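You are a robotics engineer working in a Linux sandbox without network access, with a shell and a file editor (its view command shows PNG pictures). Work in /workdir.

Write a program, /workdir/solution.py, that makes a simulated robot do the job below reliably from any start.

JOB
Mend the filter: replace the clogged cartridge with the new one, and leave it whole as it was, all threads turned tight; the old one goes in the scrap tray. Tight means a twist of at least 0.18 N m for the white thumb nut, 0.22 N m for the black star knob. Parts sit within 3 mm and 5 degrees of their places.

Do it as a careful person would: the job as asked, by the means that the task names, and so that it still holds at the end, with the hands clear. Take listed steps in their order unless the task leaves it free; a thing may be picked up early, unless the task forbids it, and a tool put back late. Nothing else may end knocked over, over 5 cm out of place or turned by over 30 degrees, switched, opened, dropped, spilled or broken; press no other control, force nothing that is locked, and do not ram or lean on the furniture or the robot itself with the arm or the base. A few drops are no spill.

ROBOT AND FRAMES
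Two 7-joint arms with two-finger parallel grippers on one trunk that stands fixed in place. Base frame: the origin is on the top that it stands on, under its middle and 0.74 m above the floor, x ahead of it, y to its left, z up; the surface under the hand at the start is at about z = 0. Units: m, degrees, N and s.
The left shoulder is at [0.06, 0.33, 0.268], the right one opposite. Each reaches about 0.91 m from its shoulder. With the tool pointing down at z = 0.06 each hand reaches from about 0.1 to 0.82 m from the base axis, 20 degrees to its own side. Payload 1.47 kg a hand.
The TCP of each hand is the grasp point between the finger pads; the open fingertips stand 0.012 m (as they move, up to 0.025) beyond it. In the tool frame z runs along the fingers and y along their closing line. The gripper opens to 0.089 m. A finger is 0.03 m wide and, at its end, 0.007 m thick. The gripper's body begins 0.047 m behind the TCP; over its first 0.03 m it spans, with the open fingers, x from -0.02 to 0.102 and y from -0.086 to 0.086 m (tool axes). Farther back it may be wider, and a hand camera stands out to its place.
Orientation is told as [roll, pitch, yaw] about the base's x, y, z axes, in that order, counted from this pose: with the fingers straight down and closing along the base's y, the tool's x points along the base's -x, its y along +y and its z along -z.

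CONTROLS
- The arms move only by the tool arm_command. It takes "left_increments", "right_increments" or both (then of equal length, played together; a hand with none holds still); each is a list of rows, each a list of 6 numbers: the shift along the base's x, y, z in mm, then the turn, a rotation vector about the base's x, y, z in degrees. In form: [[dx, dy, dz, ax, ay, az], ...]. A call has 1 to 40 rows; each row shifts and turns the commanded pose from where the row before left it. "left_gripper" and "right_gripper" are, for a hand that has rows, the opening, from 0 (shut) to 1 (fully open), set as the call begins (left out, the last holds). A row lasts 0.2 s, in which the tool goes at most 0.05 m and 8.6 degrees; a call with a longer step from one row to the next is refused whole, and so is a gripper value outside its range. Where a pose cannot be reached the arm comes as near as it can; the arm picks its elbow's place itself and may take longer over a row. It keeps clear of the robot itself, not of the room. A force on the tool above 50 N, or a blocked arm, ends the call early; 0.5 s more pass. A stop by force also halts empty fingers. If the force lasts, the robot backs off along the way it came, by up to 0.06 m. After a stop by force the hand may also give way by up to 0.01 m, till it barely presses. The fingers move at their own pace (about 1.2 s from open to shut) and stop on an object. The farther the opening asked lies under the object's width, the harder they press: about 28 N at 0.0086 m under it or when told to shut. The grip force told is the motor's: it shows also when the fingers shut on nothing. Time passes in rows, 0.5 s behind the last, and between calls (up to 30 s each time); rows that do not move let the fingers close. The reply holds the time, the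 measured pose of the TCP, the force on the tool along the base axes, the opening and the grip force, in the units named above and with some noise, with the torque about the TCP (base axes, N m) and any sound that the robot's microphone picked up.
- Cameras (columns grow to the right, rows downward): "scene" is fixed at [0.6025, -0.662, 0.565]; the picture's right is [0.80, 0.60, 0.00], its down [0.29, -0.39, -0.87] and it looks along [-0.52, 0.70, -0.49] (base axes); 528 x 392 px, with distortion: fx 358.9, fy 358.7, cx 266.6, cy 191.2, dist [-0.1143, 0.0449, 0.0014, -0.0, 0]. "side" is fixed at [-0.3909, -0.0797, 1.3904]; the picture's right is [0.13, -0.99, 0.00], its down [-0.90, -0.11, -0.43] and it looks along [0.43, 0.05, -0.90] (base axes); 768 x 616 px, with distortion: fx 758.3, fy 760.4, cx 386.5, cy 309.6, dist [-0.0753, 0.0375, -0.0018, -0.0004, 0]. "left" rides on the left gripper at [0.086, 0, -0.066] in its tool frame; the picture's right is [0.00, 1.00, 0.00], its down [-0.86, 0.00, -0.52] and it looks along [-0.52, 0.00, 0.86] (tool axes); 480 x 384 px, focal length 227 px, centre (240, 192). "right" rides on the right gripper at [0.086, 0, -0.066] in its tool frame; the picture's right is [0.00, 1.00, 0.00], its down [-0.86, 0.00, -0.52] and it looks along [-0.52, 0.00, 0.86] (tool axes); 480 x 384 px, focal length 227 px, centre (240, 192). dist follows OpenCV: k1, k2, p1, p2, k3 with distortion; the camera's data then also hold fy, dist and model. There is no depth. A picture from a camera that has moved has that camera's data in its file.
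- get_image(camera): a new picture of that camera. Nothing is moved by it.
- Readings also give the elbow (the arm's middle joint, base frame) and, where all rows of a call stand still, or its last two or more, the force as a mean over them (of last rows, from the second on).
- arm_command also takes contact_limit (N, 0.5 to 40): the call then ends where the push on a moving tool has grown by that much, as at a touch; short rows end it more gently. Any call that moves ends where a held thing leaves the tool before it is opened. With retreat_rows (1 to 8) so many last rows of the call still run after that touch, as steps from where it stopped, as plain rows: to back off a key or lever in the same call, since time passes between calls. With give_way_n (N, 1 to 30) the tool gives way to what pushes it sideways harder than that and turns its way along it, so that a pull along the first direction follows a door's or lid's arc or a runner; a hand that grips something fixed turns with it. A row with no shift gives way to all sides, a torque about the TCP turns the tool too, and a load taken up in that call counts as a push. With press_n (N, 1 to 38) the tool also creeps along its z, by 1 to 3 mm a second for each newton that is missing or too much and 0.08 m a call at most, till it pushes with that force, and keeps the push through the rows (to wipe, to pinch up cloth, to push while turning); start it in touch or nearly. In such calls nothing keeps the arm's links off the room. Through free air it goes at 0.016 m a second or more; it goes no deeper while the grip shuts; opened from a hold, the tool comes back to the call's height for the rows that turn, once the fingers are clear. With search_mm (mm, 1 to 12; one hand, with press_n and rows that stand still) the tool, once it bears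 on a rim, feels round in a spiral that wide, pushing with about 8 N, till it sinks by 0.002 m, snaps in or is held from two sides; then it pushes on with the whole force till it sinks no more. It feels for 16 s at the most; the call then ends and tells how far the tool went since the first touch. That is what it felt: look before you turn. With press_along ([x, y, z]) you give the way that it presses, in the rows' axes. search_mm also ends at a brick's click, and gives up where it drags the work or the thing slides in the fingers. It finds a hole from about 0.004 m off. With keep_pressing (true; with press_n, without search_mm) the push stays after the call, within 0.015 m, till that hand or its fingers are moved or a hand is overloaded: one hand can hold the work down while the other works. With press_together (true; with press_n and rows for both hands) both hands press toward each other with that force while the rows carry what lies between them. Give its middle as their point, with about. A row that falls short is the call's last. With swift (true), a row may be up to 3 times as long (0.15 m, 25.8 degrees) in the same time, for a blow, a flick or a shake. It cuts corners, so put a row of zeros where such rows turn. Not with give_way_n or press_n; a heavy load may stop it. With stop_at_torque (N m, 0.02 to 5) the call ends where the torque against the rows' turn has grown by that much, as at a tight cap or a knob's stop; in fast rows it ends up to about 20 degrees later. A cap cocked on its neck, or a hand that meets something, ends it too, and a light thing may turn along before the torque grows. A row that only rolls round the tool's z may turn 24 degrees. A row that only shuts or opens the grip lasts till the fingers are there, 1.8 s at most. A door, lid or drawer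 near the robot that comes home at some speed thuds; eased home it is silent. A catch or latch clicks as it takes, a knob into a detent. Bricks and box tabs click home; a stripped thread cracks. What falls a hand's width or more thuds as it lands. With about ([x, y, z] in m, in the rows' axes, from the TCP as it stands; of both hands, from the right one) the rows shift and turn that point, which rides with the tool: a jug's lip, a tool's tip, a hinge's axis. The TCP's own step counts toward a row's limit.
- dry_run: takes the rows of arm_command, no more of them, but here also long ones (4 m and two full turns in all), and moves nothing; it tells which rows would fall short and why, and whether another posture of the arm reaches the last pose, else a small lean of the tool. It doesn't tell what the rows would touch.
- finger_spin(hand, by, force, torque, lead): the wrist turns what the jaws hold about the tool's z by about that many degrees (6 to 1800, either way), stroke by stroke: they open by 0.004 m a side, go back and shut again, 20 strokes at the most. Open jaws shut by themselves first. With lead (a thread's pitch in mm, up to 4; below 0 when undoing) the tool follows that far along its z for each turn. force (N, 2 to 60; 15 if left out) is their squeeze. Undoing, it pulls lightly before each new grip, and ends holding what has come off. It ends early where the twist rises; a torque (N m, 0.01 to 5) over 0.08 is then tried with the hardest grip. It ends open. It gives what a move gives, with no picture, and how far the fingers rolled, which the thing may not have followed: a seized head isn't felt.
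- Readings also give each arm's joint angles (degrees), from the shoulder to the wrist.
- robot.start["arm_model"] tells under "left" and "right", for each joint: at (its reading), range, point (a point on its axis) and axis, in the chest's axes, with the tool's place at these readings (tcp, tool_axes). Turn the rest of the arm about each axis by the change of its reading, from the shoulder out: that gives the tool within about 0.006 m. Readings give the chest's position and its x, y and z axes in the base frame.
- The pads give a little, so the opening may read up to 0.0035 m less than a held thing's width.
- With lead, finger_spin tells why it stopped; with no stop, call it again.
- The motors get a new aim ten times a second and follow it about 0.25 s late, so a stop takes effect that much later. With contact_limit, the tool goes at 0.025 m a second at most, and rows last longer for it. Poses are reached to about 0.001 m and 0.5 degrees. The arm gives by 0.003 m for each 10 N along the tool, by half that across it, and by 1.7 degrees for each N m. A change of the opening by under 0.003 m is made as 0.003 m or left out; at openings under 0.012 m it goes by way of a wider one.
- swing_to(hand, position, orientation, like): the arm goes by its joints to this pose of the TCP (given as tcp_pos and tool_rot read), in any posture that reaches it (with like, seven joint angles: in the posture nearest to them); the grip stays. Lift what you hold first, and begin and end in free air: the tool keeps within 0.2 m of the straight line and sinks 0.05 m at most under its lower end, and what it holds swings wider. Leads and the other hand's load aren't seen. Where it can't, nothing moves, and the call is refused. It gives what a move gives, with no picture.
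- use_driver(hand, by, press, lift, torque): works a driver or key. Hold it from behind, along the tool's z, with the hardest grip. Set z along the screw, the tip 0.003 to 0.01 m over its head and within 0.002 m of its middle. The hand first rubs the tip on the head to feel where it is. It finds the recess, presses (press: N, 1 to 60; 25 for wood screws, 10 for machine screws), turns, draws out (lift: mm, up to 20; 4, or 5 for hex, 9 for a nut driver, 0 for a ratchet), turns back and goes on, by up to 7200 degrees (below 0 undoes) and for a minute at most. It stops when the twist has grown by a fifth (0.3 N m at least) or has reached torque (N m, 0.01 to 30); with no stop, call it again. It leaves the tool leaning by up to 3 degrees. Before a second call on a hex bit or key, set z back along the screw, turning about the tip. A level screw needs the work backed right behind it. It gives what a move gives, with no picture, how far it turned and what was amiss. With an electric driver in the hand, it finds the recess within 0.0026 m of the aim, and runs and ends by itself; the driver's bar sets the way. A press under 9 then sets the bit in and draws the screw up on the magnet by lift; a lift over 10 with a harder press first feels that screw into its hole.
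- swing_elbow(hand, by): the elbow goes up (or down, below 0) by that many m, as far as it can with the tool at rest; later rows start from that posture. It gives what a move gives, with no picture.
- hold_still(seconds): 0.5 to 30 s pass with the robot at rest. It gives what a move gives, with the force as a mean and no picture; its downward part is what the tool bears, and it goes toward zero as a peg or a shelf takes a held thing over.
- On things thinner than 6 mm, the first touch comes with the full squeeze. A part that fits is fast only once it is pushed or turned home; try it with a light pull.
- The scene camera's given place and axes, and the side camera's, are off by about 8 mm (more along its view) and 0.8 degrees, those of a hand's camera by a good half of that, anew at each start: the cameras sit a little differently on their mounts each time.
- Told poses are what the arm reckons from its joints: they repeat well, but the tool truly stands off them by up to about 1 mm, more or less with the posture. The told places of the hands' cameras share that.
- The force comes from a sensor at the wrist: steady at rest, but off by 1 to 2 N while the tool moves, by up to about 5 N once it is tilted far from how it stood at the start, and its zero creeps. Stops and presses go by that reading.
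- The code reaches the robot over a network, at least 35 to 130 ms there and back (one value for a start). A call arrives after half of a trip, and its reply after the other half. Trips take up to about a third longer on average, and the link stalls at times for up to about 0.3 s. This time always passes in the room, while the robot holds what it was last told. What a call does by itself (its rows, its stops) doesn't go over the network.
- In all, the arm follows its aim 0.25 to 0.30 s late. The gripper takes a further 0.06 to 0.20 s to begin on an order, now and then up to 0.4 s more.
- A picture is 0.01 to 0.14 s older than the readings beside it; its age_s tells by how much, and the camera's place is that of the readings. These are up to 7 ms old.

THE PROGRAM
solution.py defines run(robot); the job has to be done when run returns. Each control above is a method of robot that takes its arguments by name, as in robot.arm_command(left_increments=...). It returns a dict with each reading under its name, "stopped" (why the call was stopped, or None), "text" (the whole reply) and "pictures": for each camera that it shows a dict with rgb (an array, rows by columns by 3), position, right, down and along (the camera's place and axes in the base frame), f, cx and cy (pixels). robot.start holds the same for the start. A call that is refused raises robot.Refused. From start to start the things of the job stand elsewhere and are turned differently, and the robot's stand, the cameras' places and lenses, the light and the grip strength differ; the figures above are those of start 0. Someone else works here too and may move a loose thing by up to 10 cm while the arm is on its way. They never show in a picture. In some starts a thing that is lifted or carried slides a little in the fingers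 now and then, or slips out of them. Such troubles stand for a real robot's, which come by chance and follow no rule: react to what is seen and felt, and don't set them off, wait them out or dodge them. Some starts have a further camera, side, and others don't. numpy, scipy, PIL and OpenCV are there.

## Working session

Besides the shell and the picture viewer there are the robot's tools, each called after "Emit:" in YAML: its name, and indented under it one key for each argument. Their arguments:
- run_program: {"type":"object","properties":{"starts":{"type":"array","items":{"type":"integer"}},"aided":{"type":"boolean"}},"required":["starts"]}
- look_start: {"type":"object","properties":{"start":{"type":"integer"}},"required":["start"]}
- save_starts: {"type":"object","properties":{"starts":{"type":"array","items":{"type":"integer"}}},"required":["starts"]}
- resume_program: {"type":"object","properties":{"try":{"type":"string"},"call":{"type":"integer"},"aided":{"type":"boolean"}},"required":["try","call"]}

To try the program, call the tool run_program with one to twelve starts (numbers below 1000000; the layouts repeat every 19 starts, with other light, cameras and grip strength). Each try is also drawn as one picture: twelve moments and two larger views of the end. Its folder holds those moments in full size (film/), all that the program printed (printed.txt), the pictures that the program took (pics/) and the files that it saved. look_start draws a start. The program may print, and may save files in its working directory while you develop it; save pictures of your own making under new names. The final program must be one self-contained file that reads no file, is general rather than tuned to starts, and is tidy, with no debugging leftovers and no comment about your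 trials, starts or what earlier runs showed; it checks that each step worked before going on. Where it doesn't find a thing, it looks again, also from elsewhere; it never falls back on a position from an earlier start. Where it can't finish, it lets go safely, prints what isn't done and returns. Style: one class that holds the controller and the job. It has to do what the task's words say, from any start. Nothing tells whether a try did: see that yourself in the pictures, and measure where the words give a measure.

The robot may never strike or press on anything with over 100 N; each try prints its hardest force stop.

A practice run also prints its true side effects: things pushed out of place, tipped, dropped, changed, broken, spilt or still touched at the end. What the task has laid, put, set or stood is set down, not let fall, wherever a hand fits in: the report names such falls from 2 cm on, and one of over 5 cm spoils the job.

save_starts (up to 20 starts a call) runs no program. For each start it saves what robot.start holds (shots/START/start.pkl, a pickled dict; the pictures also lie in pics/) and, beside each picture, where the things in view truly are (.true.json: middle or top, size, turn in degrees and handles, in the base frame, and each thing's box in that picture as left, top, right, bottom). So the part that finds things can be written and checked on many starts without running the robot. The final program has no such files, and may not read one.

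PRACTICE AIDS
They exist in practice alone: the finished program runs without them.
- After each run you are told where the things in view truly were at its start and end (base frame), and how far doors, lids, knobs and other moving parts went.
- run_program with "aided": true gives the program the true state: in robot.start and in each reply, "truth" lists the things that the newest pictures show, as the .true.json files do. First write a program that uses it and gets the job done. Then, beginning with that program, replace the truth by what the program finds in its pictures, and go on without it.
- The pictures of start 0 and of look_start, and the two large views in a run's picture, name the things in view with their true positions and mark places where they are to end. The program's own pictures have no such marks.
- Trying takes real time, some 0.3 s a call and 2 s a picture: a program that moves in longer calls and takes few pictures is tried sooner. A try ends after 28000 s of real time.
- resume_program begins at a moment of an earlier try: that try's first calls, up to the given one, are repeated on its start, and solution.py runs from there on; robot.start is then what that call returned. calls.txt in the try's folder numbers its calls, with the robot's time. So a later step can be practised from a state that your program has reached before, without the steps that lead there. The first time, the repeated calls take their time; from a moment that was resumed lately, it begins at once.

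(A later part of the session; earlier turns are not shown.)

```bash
        if self.read("opening") < FULL_OPENING - 0.003:
            self.set_opening(FULL_OPENING)
        for lean in leans:
            for farther in (1.0, 1.25, 1.6):
                cost, position, axes = self.best_view(self.hand, point, distance * farther, lean, views)
                if cost < 20:
                    self.travel(position, axes)
                    views.append(self.look())
                    break
        return views

    def use_nearer_hand(self, point, distance):
        self.use(min(HANDS, key=lambda hand: self.best_view(hand, point, distance, 0)[0] + 5 * (hand != self.hand)))

    def calibrate(self, equation=None):
        """Least squares for the error of the camera's mount and the rod's place as this arm reckons it."""
        equations = self.evidence[self.hand]
        if equation is not None:
            equations.append(equation)
        if equations:
            weights = 1 / np.r_[[0.004] * 3, [np.radians(0.45)] * 3, 0.05, 0.05]
            prior = np.c_[np.diag(weights), weights * np.r_[np.zeros(6), self.places["filter"][:2]]]
            system = np.vstack([prior, *equations])
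            solution = np.linalg.lstsq(system[:, :-1], system[:, -1], rcond=None)[0]
            self.mount_error[self.hand] = solution[:6]
            shift = np.r_[solution[6:], 0] - self.places["filter"]
            for name in [*self.on_filter(), "filter"]:
                self.places[name] = self.places[name] + shift

    def sight(self, view, name, spread):
        """Learn from a picture of the filter's base, or of a part on its rod; tells whether it shows."""
        _, quality, foot, _ = self.fit([view], name, self.places[name], spread=[spread] * 3, rounds=14)
        if quality < (0.22 if name == "filter" else GOOD_FIT):
            return False
        reach = (SHAPES[name][-1][1] - 0.01) * UP
        (position, frame), (told_position, told_frame) = self.eye(view), view["told"]
        seen = frame @ (foot + reach - position)
        along = np.outer(seen, seen) / (seen @ seen)
        weights = (np.eye(3) - along) / 0.0006 + along / 0.006
        known = told_frame @ (self.places[name][2] * UP + reach - told_position) - seen
        self.calibrate(weights @ np.c_[np.eye(3), np.cross(np.eye(3), seen).T, -told_frame[:, :2], known])
        return True

    def get_bearings(self):
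        """Look at the filter from three sides, to learn where this hand's camera sits and the rod stands."""
        top = [name for name in self.on_filter()[-1:] if name != "nut"]
        views = self.look_at(self.on_rod(0.12), 0.24, (0, -10, 5))
        for spread in (0.008, 0.003):
            self.evidence[self.hand], seen = [], 0
            for view in views:
                seen += all([self.sight(view, name, spread) for name in top + ["filter"]])
        if seen < 2:
            self.evidence[self.hand], self.mount_error[self.hand] = [], np.zeros(6)
        return seen >= 2

    def survey(self):
        """Find the leaflet, the filter, the tray and the new cartridge."""
        self.overview = self.look_from_afar() + [self.look(hand) for hand in HANDS]
        for count, point in enumerate(SWEEP):
            self.use("left" if point[1] > 0 else "right")
            self.overview += self.look_at(np.array(point), 0.55, (-25, -20))
            if count == 0:
                continue
            leaflet, sure = self.find_leaflet()
            self.leaflet, self.places = leaflet if sure > 0.4 else None, {}
            found = {}
            for name in ("tray", "filter", "new cartridge"):
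                spot, found[name] = self.spots(self.overview, name, (0.22, 0), 0.5)[0]
                self.places[name] = spot * [1, 1, 0]
            self.places.update({name: self.on_rod(part.seat) for name, part in PARTS.items() if name not in found})
            if found["tray"] > 0.6 and found["filter"] > 0.3 and (sure > 0.4 or count >= 3):
                self.use(self.better_hand("old cartridge", "tray", 0))
                if self.get_bearings():
                    return
        raise RuntimeError("the filter and the tray are not both to be seen")

    def locate(self, name, view):
        """Correct a part's place by a close picture; tells whether the part was found there or nearby."""
        foot, spine = self.places[name], self.spines[name]
        if self.is_on_rod(name):
            fits = [self.fit([view], name, foot, spread=(0.0003, 0.0003, 0.003))]
        else:
            fits = [self.fit([view], name, foot, spine, tilt=0 if self.is_upright(name) else 4)]
            if self.is_upright(name) and (fits[0][1] < 0.4 or np.linalg.norm(fits[0][2] - foot) > 0.004):
                fits += [self.fit([view], name, np.r_[spot[:2], foot[2]], spread=(0.007, 0.007, 0))
                         for spot, _ in self.spots([view], name, foot, 0.14)]
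        _, quality, self.places[name], self.spines[name] = max(fits, key=lambda fit: fit[1])
        if quality < GOOD_FIT:
            self.places[name] = foot
            self.forget(name)
        return name in self.places

    def forget(self, name):
        self.last_seen[name] = self.places.pop(name) * [1, 1, 0]

    def examine(self, name, spot):
        """Look closely at a spot on the table and try every way in which a part could rest there."""
        part = PARTS[name]
        self.use_nearer_hand(spot, 0.22)
        views = self.look_at(spot, 0.22, (0, 0))
        spot = self.spots(views, name, spot, 0.04)[0][0]
        fits = []
        for tilt in np.radians(part.tilts):
            for bearing in np.radians(np.arange(0, 360, 30 if 0 < tilt < np.pi else 360)):
                spine = np.array([np.sin(tilt) * np.cos(bearing), np.sin(tilt) * np.sin(bearing), np.cos(tilt)])
                foot = np.r_[(spot - spine * min(part.handle, part.height - 0.01))[:2], self.resting_height(name, spine)]
                fits.append(self.fit(views, name, foot, spine, (0.006, 0.006, 0.002), 8, 5))
        fits.sort(key=lambda fit: -fit[0])
        return max((self.fit(views, name, foot, spine, (0.003, 0.003, 0.002), 6, 12) for _, _, foot, spine in fits[:5]),
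                   key=lambda fit: fit[0])

    def examine_rod(self, name):
        """Look closely at the filter and try a part at every height of the rod."""
        views = self.look_at(self.on_rod(0.12), 0.22, (0, 10))
        return max((self.fit(views, name, self.on_rod(height), spread=(0.001, 0.001, 0.003))
                    for height in np.arange(PARTS[name].seat, ROD_TIP + 0.005, 0.006)), key=lambda fit: fit[0])

    def search(self, name):
        """Find a part again: on the rod, near where it was last, or anywhere on the table."""
        last = self.last_seen[name]
        if np.linalg.norm(last - self.places["filter"]) < 0.08:
            _, quality, foot, _ = self.examine_rod(name)
            if quality > GOOD_FIT:
                self.places[name], self.spines[name] = self.on_rod(foot[2]), UP
                return
        tried = []
        for point, distance in [(last, 0.35)] + [(np.array(point), 0.5) for point in [last, *SWEEP]]:
            self.use_nearer_hand(point, distance)
            views = self.look_at(point, distance, (-10, -10)) + self.look_from_afar()
            for spot, sure in self.spots(views, name, point, distance):
                if sure < 0.4 or any(np.linalg.norm(spot - other) < 0.025 for other in tried):
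                    continue
                tried.append(spot)
                _, quality, foot, spine = self.examine(name, spot)
                if quality > GOOD_FIT:
                    if spine[2] > 0.97:
                        handle = foot + spine * PARTS[name].handle
                        foot, spine = np.r_[handle[:2], foot[2] if foot[2] > 0.003 else 0], UP
                    self.places[name], self.spines[name] = foot, spine
                    return
        raise LookupError(f"the {name} is nowhere to be seen")

    # ---------------------------------------------------------------- handling

    def on_rod(self, height):
        return self.places["filter"] + height * UP

    def is_on_rod(self, name):
        return np.linalg.norm((self.places[name] - self.places["filter"])[:2]) < 0.008

    def on_filter(self):
        """The parts on the rod, from the lowest to the highest."""
        names = [name for name in PARTS if name in self.places and self.is_on_rod(name)]
        return sorted(names, key=lambda name: PARTS[name].seat + PARTS[name].height)

    def is_upright(self, name):
        return self.spines[name][2] > 0.999

    def rise(self, name):
        """The lift that takes a part clear of the table, or of the rod if it is on it."""
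        return ROD_TIP + 0.028 - self.places[name][2] if self.is_on_rod(name) else 0.06

    def better_hand(self, name, goal, loyalty=3):
        part = PARTS[name]

        def cost(hand):
            total = self.best_grasp(hand, name)[0] + loyalty * (hand != self.hand)
            if goal == "tray" and self.is_upright(name):
                total += min(50, self.best_yaw(hand, name, self.places["tray"] + TRAY_FLOOR * UP)[0])
            if goal == "filter" and self.is_upright(name):
                total += min(50, self.best_yaw(hand, name, self.on_rod(part.seat), rise=0.19 - part.seat)[0])
            return total
        return min(HANDS, key=cost)

    def reach_down(self, name, position, axes):
        self.move(position, axes, contact_limit=6)
        if np.linalg.norm(self.tcp() - position) > 0.004:
            self.forget(name)
            raise RuntimeError(f"something keeps the fingers from the {name}")
        self.settle(position, axes)

    def grip(self, name, width):
        self.set_opening(0)
        if abs(self.read("opening") - width) > 0.005:
            self.forget(name)
            raise RuntimeError(f"the {name} is not between the fingers")

    def hold(self, name, position, axes, lean):
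        """Note that the part is in the fingers, which were at the given pose when they shut."""
        self.offset, self.spine = (self.places[name] - position) @ axes, self.spines[name] @ axes
        self.held, self.lean = name, lean
        self.forget(name)

    def take_off(self, name):
        """Unscrew a part if it is threaded, and lift it off the rod."""
        part, rise = PARTS[name], self.rise(name)
        cost, position, axes, lean = self.best_grasp(self.hand, name)
        if not np.isfinite(cost):
            raise RuntimeError(f"the {name} cannot be reached on the filter")
        self.set_opening(part.width + PLAY)
        self.travel([*position[:2], 0.23], axes)
        seated = abs(self.places[name][2] - part.seat) < 1e-6
        if seated:
            self.sight(self.look(), name, 0.002)
        position = self.places[name] - axes @ self.usual_offset(part)
        self.reach_down(name, position, axes)
        self.grip(name, part.width)
        if part.catch:
            if seated:
                across = axes[:2, 1] / 0.0004
                self.calibrate(np.r_[np.zeros(6), across, across @ self.tcp()[:2]])
            self.tight.discard(name)
            for _ in range(6):
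                if "come off" in (self.call("finger_spin", hand=self.hand, by=-1800, lead=-1.0, force=25)["stopped"] or ""):
                    break
            else:
                raise RuntimeError(f"the {name} does not come off its thread")
            self.grip(name, part.width)
        self.hold(name, self.places[name] - axes @ self.usual_offset(part), axes, lean)
        stopped = (self.move(self.tcp() + 0.012 * UP, contact_limit=12)
                   or self.move([*self.tcp()[:2], position[2] + rise], contact_limit=12))
        if stopped:
            raise RuntimeError(f"the {name} does not lift off: {stopped}")
        self.straighten(axes)

    def straighten(self, axes):
        """Turn the wrist back after strokes on a thread, and bring the elbow up again."""
        if abs(self.read("joint angles")[2]) > 15:
            self.move(self.tcp(), axes)
            self.call("swing_elbow", hand=self.hand, by=0.2)

    def pick_up(self, name):
        """Come down on a loose part in steps, looking each time whether it is still there."""
        part = PARTS[name]
        width = part.width if self.is_upright(name) else part.span
        cost, position, axes, lean = self.best_grasp(self.hand, name)
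        if not np.isfinite(cost):
            raise RuntimeError(f"the {name} cannot be reached")
        self.set_opening(width + PLAY)
        self.travel(position + 0.08 * UP, axes)
        for height in (0.03, 0.0, None):
            before = self.places[name] + self.spines[name] * part.handle
            if not self.locate(name, self.look()):
                raise RuntimeError(f"the {name} is no longer where it was")
            shift = self.places[name] + self.spines[name] * part.handle - before
            if np.linalg.norm(shift) > 0.015:
                raise RuntimeError(f"the {name} has been moved")
            if height is not None:
                position = position + shift * [1, 1, 0]
                self.reach_down(name, position + height * UP, axes)
            else:
                self.places[name] = self.places[name] - shift
        self.grip(name, width)
        self.hold(name, position, axes, lean)
        if self.move(self.tcp() + 0.05 * UP):
            raise RuntimeError(f"the {name} does not lift")

    def release(self, foot, rise):
        """Let go of the held part, whose foot should be at a place, and look whether it stands there."""
        name, self.held = self.held, None
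        self.set_opening(PARTS[name].span + PLAY)
        self.places[name], self.spines[name] = foot, UP
        upright = (self.axes() @ self.spine)[2] > 0.99 and self.lean == PARTS[name].lean
        self.move(self.tcp() + rise * UP)
        if upright:
            self.locate(name, self.look())
        else:
            self.forget(name)

    def set_down(self, foot, axes):
        position = foot - axes @ self.offset
        self.travel(position + 0.045 * UP, axes)
        self.move(position - 0.008 * UP, axes, contact_limit=4)
        if self.tcp()[2] > position[2] + 0.02:
            raise RuntimeError(f"something is under the {self.held}")
        self.release(foot, 0.08)

    def scrap(self):
        """Stand the held part in the tray, after a look whether the tray is still there."""
        for _ in range(4):
            foot = self.places["tray"] + TRAY_FLOOR * UP
            cost, axes = self.best_yaw(self.hand, self.held, foot, rise=0.11)
            if not np.isfinite(cost):
                raise RuntimeError("the tray cannot be reached")
            self.travel(foot - axes @ self.offset + 0.11 * UP, axes)
            spot, sure = self.spots([self.look()] + self.look_from_afar(), "tray", foot, 0.16)[0]
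            if sure > 0.5:
                self.places["tray"] = spot * [1, 1, 0]
                if np.linalg.norm((spot - foot)[:2]) < 0.025:
                    return self.set_down(self.places["tray"] + TRAY_FLOOR * UP, axes)
        raise RuntimeError("the tray is not to be seen")

    def mount(self):
        """Lower the held part over the rod onto its seat, and turn it tight if it is threaded."""
        name = self.held
        part = PARTS[name]
        rise = ROD_TIP + 0.028 - part.seat
        cost, axes = self.best_yaw(self.hand, name, self.on_rod(part.seat), rise=rise)
        if not np.isfinite(cost):
            raise RuntimeError("the filter cannot be reached")
        self.travel(self.on_rod(part.seat + rise) - axes @ self.offset, axes)
        self.check_hold()
        self.settle(self.on_rod(ROD_TIP + 0.012) - axes @ self.offset, axes)
        position = self.on_rod(part.seat + part.catch) - axes @ self.offset
        for step in range(6):
            if step % 2:
                self.rows([STILL] * 3, press_n=8, search_mm=4)
                position[:2] = self.tcp()[:2]
            else:
                self.move(position - 0.003 * UP, contact_limit=4)
            if self.tcp()[2] < position[2] + 0.0018:
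                break
        else:
            raise RuntimeError(f"the {name} does not go on")
        if part.catch:
            self.tighten()
        self.release(self.on_rod(part.seat), 0.235 - self.tcp()[2])
        self.straighten(axes)

    def check_hold(self):
        pass

    def tighten(self):
        name, self.held, top = self.held, None, self.tcp()[2]
        self.last_seen[name] = self.places["filter"]
        for share in (1, 1, 1, 1, 1, 0.75, 0.75):
            stopped = self.call("finger_spin", hand=self.hand, by=1800, lead=1.0, force=20,
                                torque=share * PARTS[name].torque)["stopped"]
            if stopped:
                break
        if "rose to the torque" not in (stopped or "") or top - self.tcp()[2] < 0.002:
            raise RuntimeError(f"the {name} does not turn tight: {stopped}")
        self.tight.add(name)
        self.held = name

    def back_off(self):
        """After a setback: open an empty hand, and lift it or its load straight up and clear."""
        near_rod = np.linalg.norm((self.tcp() - self.places["filter"])[:2]) < 0.05
        if not self.held and self.read("opening") < 0.05:
            self.set_opening(0.065)
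        lowest = self.tcp() + self.axes() @ (self.offset if self.held else 0.025 * UP)
        rise = (ROD_TIP + 0.03 if near_rod else 0.07) - lowest[2]
        if rise > 0.005 and self.move(self.tcp() + rise * UP, contact_limit=15) and self.held and near_rod:
            self.held = None
            self.set_opening(0.075)
            self.move([*self.tcp()[:2], 0.235], contact_limit=15)

    # ---------------------------------------------------------------- the job

    def has_arrived(self, name, goal):
        part, foot = PARTS[name], self.places[name]
        middle = foot + self.spines[name] * part.height / 2
        if goal == "tray":
            return np.linalg.norm((middle - self.places["tray"])[:2]) < 0.05
        if goal == "table":
            return self.is_upright(name) and np.linalg.norm((foot - self.places["filter"])[:2]) > 0.09 + part.radius
        return self.is_on_rod(name) and abs(foot[2] - part.seat) < 0.003 and (not part.catch or name in self.tight)

    def bring(self, name, goal):
        """Get a part onto the table, into the tray or onto the filter, from wherever it turns out to be."""
        self.setbacks, trouble = 0, None
        for _ in range(ATTEMPTS):
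            try:
                if trouble:
                    self.back_off()
                    trouble = None
                if self.held:
                    self.set_down(*self.free_spot())
                if name not in self.places:
                    self.search(name)
                if self.has_arrived(name, goal):
                    return
                self.use(self.better_hand(name, goal))
                if not self.evidence[self.hand] and not self.get_bearings():
                    raise RuntimeError("the filter is not to be seen")
                upright = self.is_upright(name)
                if self.is_on_rod(name):
                    self.take_off(name)
                else:
                    self.pick_up(name)
                if upright and goal == "tray":
                    self.scrap()
                elif upright and goal == "filter":
                    self.mount()
                else:
                    self.set_down(*self.free_spot())
            except RuntimeError as error:
                self.setbacks, trouble = self.setbacks + 1, error
        raise LookupError(f"the {name} could not be brought to the {goal}: {trouble}")

    def work(self):
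        steps = [("knob", "table"), ("bell", "table"), ("nut", "table"), ("old cartridge", "tray"),
                 ("new cartridge", "filter"), ("nut", "filter"), ("bell", "filter"), ("knob", "filter")]
        try:
            self.survey()
            while steps:
                self.bring(*steps[0])
                steps.pop(0)
        except (RuntimeError, LookupError) as error:
            print(f"Stopped: {error}. Not done: " + ", ".join(f"{name} to the {goal}" for name, goal in steps))
        self.leave()

    def leave(self):
        """Put down what is still held and take the hand away."""
        try:
            if "filter" in self.places:
                self.back_off()
            if self.held:
                self.set_down(*self.free_spot())
            self.rest()
        except RuntimeError as error:
            print(f"The arm is not back at rest: {error}")


def run(robot):
    FilterMender(robot).work()
E
cat > dev/aid.py <<'E'
import json,traceback,builtins
LOG=open('notes.txt','w',buffering=1)
def note(*a): builtins.print(*a,file=LOG)
def print(*a): note(*a); builtins.print(*a)
np.set_printoptions(precision=4,suppress=True,linewidth=200)
NAMES={'knob':'black star knob','bell':'clear filter bell','nut':'white thumb nut','old cartridge':'clogged cartridge','new cartridge':'cartridge','tray':'scrap tray','leaflet':'leaflet'}
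def mm(x): return (np.asarray(x)*1000).round(1)
class Dev(FilterMender):
    truth={}; shots=0
    def note(self,*a): note('   ',self.now['time'],*a)
    def call(self,control,**k):
        held=self.held
        try: r=super().call(control,**k)
        except RuntimeError as e:
            self.note('CALL FAILED',control,e,self.now.get('stopped'),self.tcp(),self.now.get('heard')); raise
        if control=='get_image':
            for t in r.get('truth') or []: self.truth[t['name']]=t
            p=r['pictures'][k['camera']]; self.shots+=1
            with open('log.jsonl','a') as f: f.write(json.dumps(dict(cam=k['camera'],position=list(map(float,p['position'])),held=self.held,truth=r.get('truth'),mount={h:e.tolist() for h,e in self.mount_error.items()},now={a:b for a,b in self.now.items() if a.startswith(('left','right','time'))}))+'\n')
        else:
            if r['stopped'] and not any(s in r['stopped'] for s in('as much as','come off','rose to')): self.note(control,'STOPPED',r['stopped'],self.tcp())
            if r.get('heard'): self.note('HEARD',r['heard'])
            if control=='swing_to':
                d=np.abs(self.read('joint angles')-k['like']).max(); e=np.linalg.norm(self.tcp()-k['position'])
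                if d>25 or e>0.002: self.note('swing off',np.array(k['like']).round(),self.read('joint angles'),e)
            if control=='swing_elbow': self.note('elbow',self.read('joint angles'))
            if control=='finger_spin' and r['stopped']: self.note('spin',r['stopped'][:22],self.tcp()[2])
        return r
    def off(self,name):
        t=self.truth.get(NAMES[name])
        if not t or name not in self.places: return t and (t['centre'],t['tilt'])
        return 'err',mm(self.places[name]+self.spines[name]*PARTS[name].height/2-t['centre']),'tilt',round(np.degrees(np.arccos(self.spines[name][2]))),t['tilt']
    def fit(self,*a,**k):
        r=super().fit(*a,**k); self.qs=getattr(self,'qs',[])[-3:]+[round(float(r[1]),2)]; return r
    def locate(self,name,view):
        self.qs=[]; r=super().locate(name,view); self.note('locate',name,r,self.qs,*(self.off(name) or ())); return r
    def sight(self,view,name,spread):
        r=super().sight(view,name,spread)
        if spread<.005: self.note('sight',name,r,self.qs[-1],mm(self.places['filter']),mm(self.mount_error[self.hand]))
        return r
    def search(self,name):
        super().search(name); self.note('FOUND',name,self.places[name],self.spines[name],*(self.off(name) or ()))
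    def examine(self,name,spot):
        r=super().examine(name,spot); self.note('examine',name,spot,np.round(r[:2],2),r[2],r[3],self.truth.get(NAMES[name])); return r
    def examine_rod(self,name):
        r=super().examine_rod(name); self.note('examine rod',name,np.round(r[:2],2),r[2],*(self.off(name) or ())); return r
    def find_leaflet(self):
        r=super().find_leaflet(); t=self.truth.get('leaflet'); self.note('leaflet',r,t and (t['centre'],t['yaw'])); return r
    def spots(self,views,name,around,reach):
        r=super().spots(views,name,around,reach)
        if reach>.15: self.note('spots',name,[(mm(p).round().tolist(),round(float(s),2)) for p,s in r[:2]],self.truth.get(NAMES.get(name,'clear filter bell'),{}).get('centre'))
        return r
    def in_hand(self,tag):
        if not self.truth: return
        v=self.look(); t=self.truth.get(NAMES[self.held]); p=PARTS[self.held]
        if t:
            o=np.array(t['centre'])-self.tcp()-self.axes()@(self.offset+self.spine*p.height/2); d=o@self.facing(self.read('tool_rot')[2])
            self.note('SLID' if np.abs(d).max()>.002 or (t['tilt']>2 and self.lean==p.lean) else 'in hand',tag,self.held,mm(d),t['tilt'])
    def check_hold(self):
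        self.in_hand('mount'); super().check_hold()
    def travel(self,position,axes):
        if self.held: self.in_hand('before')
        super().travel(position,axes)
        if self.held: self.in_hand('after'); self.note('joints',self.read('joint angles'))
    def rows(self,rows,**k):
        r=super().rows(rows,**k)
        if 'search_mm' in k: self.note('SEARCHED',self.held,r,self.tcp())
        return r
def wrap(n):
    base=getattr(Dev,n)
    def f(self,*a):
        note(self.now['time'],n,self.hand,self.held,a[:1] if n!='bring' else a)
        try: return base(self,*a)
        except (RuntimeError,LookupError) as e:
            note('TROUBLE',n,e); raise
    setattr(Dev,n,f)
for n in ('take_off','pick_up','set_down','mount','scrap','search','get_bearings','back_off','survey'): wrap(n)
def run(robot):
    d=Dev(robot)
    try: d.work(); note('END',d.now['time'],d.shots,[(t['name'],t.get('centre'),t.get('tilt')) for t in d.truth.values() if 'tilt' in t])
    except Exception: print('CRASH',traceback.format_exc()[-900:])
E
cat dev/core.py dev/aid.py > solution.py; python3 -c "exec(open('dev/core.py').read())"; wc -l dev/core.py
```

```text
1036 dev/core.py
```

Emit:
run_program:
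  starts: [1]
  aided: true

```text
start 1: the program ran to its end; ended at 661 s after 170 calls; force stops 0; side effects: none; picture: runs/025_start1/film.png
truly, at the start (base frame, m): cartridge middle [0.256, -0.177, 0.03], turned 70.0 degrees; clear filter bell middle [0.22, -0.03, 0.091], turned -90.0 degrees; white thumb nut middle [0.22, -0.03, 0.104], turned -90.0 degrees; black star knob middle [0.22, -0.03, 0.161], turned -90.0 degrees; clogged cartridge middle [0.22, -0.03, 0.064], turned -90.0 degrees; filter scrap top [0.24, 0.305, 0.004], turned -90.0 degrees; leaflet middle [0.481, -0.262, 0.133], turned -86.0 degrees; scrap tray middle [0.24, 0.305, 0.015], turned -90.0 degrees
truly, at the end (base frame, m): cartridge middle [0.256, -0.177, 0.03], turned 70.0 degrees; clear filter bell middle [0.432, 0.083, 0.057], turned -48.0 degrees; white thumb nut middle [0.245, 0.12, 0.01], turned 44.0 degrees; black star knob middle [0.42, -0.006, 0.014], turned 73.0 degrees; clogged cartridge middle [0.244, 0.29, 0.034], turned -70.0 degrees; filter scrap top [0.24, 0.305, 0.004], turned -90.0 degrees
Stopped: the new cartridge could not be brought to the filter: the new cartridge cannot be reached. Not done: new cartridge to the filter, nut to the filter, bell to the filter, knob to the filter
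```

```bash
cd /workdir; cat runs/025_start1/notes.txt; cat runs/025_start1/printed.txt | tail -20
```

```text
0.0 survey left None ()
    34.5 leaflet (array([  0.4643,  -0.2656, -83.2   ]), np.float64(0.3705623354974679)) ([0.481, -0.262, 0.133], -86.0)
    34.5 spots tray [([245.0, 304.0, 10.0], 0.94), ([242.0, 350.0, 10.0], 0.75)] [0.24, 0.305, 0.015]
    34.5 spots filter [([219.0, -30.0, 30.0], 0.46), ([-136.0, 89.0, 30.0], 0.38)] [0.22, -0.03, 0.091]
    34.5 spots new cartridge [([257.0, -176.0, 30.0], 0.9), ([390.0, -82.0, 30.0], 0.73)] [0.256, -0.177, 0.03]
    56.7 leaflet (array([  0.4643,  -0.2656, -83.2   ]), np.float64(0.3722278341274822)) ([0.481, -0.262, 0.133], -86.0)
    56.7 spots tray [([245.0, 306.0, 10.0], 0.95), ([290.0, 298.0, 10.0], 0.74)] [0.24, 0.305, 0.015]
    56.7 spots filter [([221.0, -30.0, 30.0], 0.48), ([-136.0, 89.0, 30.0], 0.37)] [0.22, -0.03, 0.091]
    56.7 spots new cartridge [([257.0, -178.0, 30.0], 0.9), ([394.0, -82.0, 30.0], 0.72)] [0.256, -0.177, 0.03]
    78.8 leaflet (array([  0.4622,  -0.2621, -86.1   ]), np.float64(0.3946242068133526)) ([0.481, -0.262, 0.133], -86.0)
    78.8 spots tray [([245.0, 306.0, 10.0], 0.95), ([290.0, 298.0, 10.0], 0.74)] [0.24, 0.305, 0.015]
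    78.8 spots filter [([222.0, -31.0, 30.0], 0.51), ([-136.0, 89.0, 30.0], 0.37)] [0.22, -0.03, 0.091]
    78.8 spots new cartridge [([256.0, -179.0, 30.0], 0.92), ([395.0, -87.0, 30.0], 0.71)] [0.256, -0.177, 0.03]
91.7 get_bearings left None ()
    103.3 sight knob True 0.53 [223.8 -38.8   0. ] [ 0.  -0.7  1.4  0.7 -0.  -0. ]
    103.3 sight filter True 0.3 [222.2 -38.1   0. ] [-0.   1.8 -3.  13.9  6.8  3.9]
    103.3 sight knob True 0.53 [218.2 -30.1   0. ] [-0.6  8.6  1.1 10.6  6.9  4.1]
    103.3 sight filter True 0.28 [218.7 -30.1   0. ] [-0.7  9.2  1.1 14.1  6.   4.1]
    103.3 sight knob True 0.47 [218.9 -30.4   0. ] [-1.2  9.1  1.1 14.   6.3  5.7]
    103.3 sight filter False 0.2 [218.9 -30.4   0. ] [-1.2  9.1  1.1 14.   6.3  5.7]
103.3 take_off left None ('knob',)
    108.8 sight knob True 0.59 [218.9 -30.4   0. ] [-1.2  9.   1.2 13.9  6.5  5.6]
    293.5 spin it has come off its th 0.1927
    299.1 elbow [-27.9 -68.5  65.2 127.2  57.9  95.  175.2]
299.1 set_down left knob (array([ 0.4192, -0.0302,  0.    ]),)
    299.1 in hand before knob [0.3 0.7 1.5] 0
    308.9 in hand after knob [-0.2  0.3  0.6] 1
    308.9 joints [ -5.5  31.5  54.4 116.9 -33.9  49.   18.4]
TROUBLE set_down something is under the knob
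310.4 back_off left knob ()
312.3 set_down left knob (array([ 0.4192, -0.0302,  0.    ]),)
    312.3 in hand before knob [-0.5 -0.4  1.2] 1
    316.6 in hand after knob [0.  0.2 1.2] 1
    316.6 joints [ -4.5  30.6  53.2 117.2 -32.9  48.4  17.7]
TROUBLE set_down something is under the knob
318.6 back_off left knob ()
321.0 set_down left knob (array([ 0.4192, -0.0052,  0.    ]),)
    321.0 in hand before knob [0.1 0.4 1.3] 0
    325.6 in hand after knob [-0.3 -0.4  0.5] 1
    325.6 joints [-14.9  33.1  61.9 120.5 -39.4  49.8 -19.5]
    331.5 locate knob True [0.54] err [-1.8  0.5  0. ] tilt 0 0
331.5 take_off left None ('bell',)
    337.6 sight bell True 0.44 [219.2 -30.2   0. ] [-1.3  8.6  1.  12.3  6.4  5.6]
353.1 set_down left bell (array([0.3942, 0.1448, 0.    ]),)
    353.1 in hand before bell [-0.3  0.7 -0.4] 0
    360.1 in hand after bell [ 0.3 -0.2 -0.6] 1
    360.1 joints [ 43.7 -12.3 -14.5 140.7  -3.9  51.4   1.9]
    366.1 locate bell True [0.4] err [-0.2 -0.3 -0.5] tilt 0 0
366.1 take_off left None ('nut',)
    368.9 sight nut True 0.51 [219.2 -30.2   0. ] [-1.3  8.5  0.7 11.9  6.3  6.1]
    566.7 spin it has come off its th 0.1369
    578.2 elbow [ 44.  -14.8  20.7 132.8   6.2  61.1  -8.7]
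578.2 set_down left nut (array([0.2444, 0.1199, 0.    ]),)
    578.2 in hand before nut [ 0.7 -0.5  0. ] 1
    589.5 in hand after nut [1.4 0.1 0. ] 1
    589.5 joints [ 19.3 -24.   33.7 165.2  21.9  37.4  93.1]
    595.5 locate nut True [0.44] err [-0.4 -0.2 -0. ] tilt 0 0
595.5 take_off left None ('old cartridge',)
    601.9 sight old cartridge True 0.64 [219.4 -30.1   0. ] [-1.6  8.5  0.9 11.7  7.   4.6]
620.5 scrap left old cartridge ()
    620.5 in hand before old cartridge [ 0.3 -0.3  0.3] 0
    626.9 in hand after old cartridge [0.2 0.2 1. ] 0
    626.9 joints [ 29.9 -22.7 -20.4 148.7  -5.9  86.    5.5]
    626.9 spots tray [([244.0, 290.0, 10.0], 0.83), ([280.0, 267.0, 10.0], 0.68)] [0.24, 0.305, 0.015]
626.9 set_down left old cartridge (array([0.2436, 0.2905, 0.004 ]),)
    626.9 in hand before old cartridge [0.2 0.2 1. ] 0
    630.3 in hand after old cartridge [-0.1 -0.4  0.8] 0
    630.3 joints [ 31.2 -13.4 -20.3 153.6  -3.1  72.    4.6]
    635.9 locate old cartridge True [0.63] err [-1.4  0.3 -0. ] tilt 0 0
635.9 pick_up left None ('new cartridge',)
    641.6 locate new cartridge True [0.41] err [-1.3  0.1  0. ] tilt 0 0
    647.8 locate new cartridge True [0.36, 0.36, 0.16, 0.36] err [-2.8  1.5  0. ] tilt 0 0
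    650.2 locate new cartridge True [0.33, 0.33, 0.41, 0.41] err [-26.4 100.5   0. ] tilt 0 0
TROUBLE pick_up the new cartridge has been moved
650.2 back_off left None ()
653.3 pick_up left None ('new cartridge',)
TROUBLE pick_up the new cartridge cannot be reached
653.3 back_off left None ()
653.3 pick_up left None ('new cartridge',)
TROUBLE pick_up the new cartridge cannot be reached
653.3 back_off left None ()
653.3 pick_up left None ('new cartridge',)
TROUBLE pick_up the new cartridge cannot be reached
653.3 back_off left None ()
653.3 pick_up left None ('new cartridge',)
TROUBLE pick_up the new cartridge cannot be reached
653.3 back_off left None ()
653.3 pick_up left None ('new cartridge',)
TROUBLE pick_up the new cartridge cannot be reached
653.3 back_off left None ()
653.3 pick_up left None ('new cartridge',)
TROUBLE pick_up the new cartridge cannot be reached
653.3 back_off left None ()
653.3 pick_up left None ('new cartridge',)
TROUBLE pick_up the new cartridge cannot be reached
653.3 back_off left None ()
653.3 pick_up left None ('new cartridge',)
TROUBLE pick_up the new cartridge cannot be reached
Stopped: the new cartridge could not be brought to the filter: the new cartridge cannot be reached. Not done: new cartridge to the filter, nut to the filter, bell to the filter, knob to the filter
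653.3 back_off left None ()
END 661.3 43 [('cartridge', [0.256, -0.177, 0.03], 0), ('clear filter bell', [0.432, 0.083, 0.057], 0), ('white thumb nut', [0.245, 0.12, 0.01], 0), ('black star knob', [0.42, -0.006, 0.014], 0), ('clogged cartridge', [0.244, 0.29, 0.034], 0), ('leaflet', [0.51, -0.265, 0.133], 0), ('scrap tray', [0.24, 0.305, 0.015], 0)]
Stopped: the new cartridge could not be brought to the filter: the new cartridge cannot be reached. Not done: new cartridge to the filter, nut to the filter, bell to the filter, knob to the filter
```

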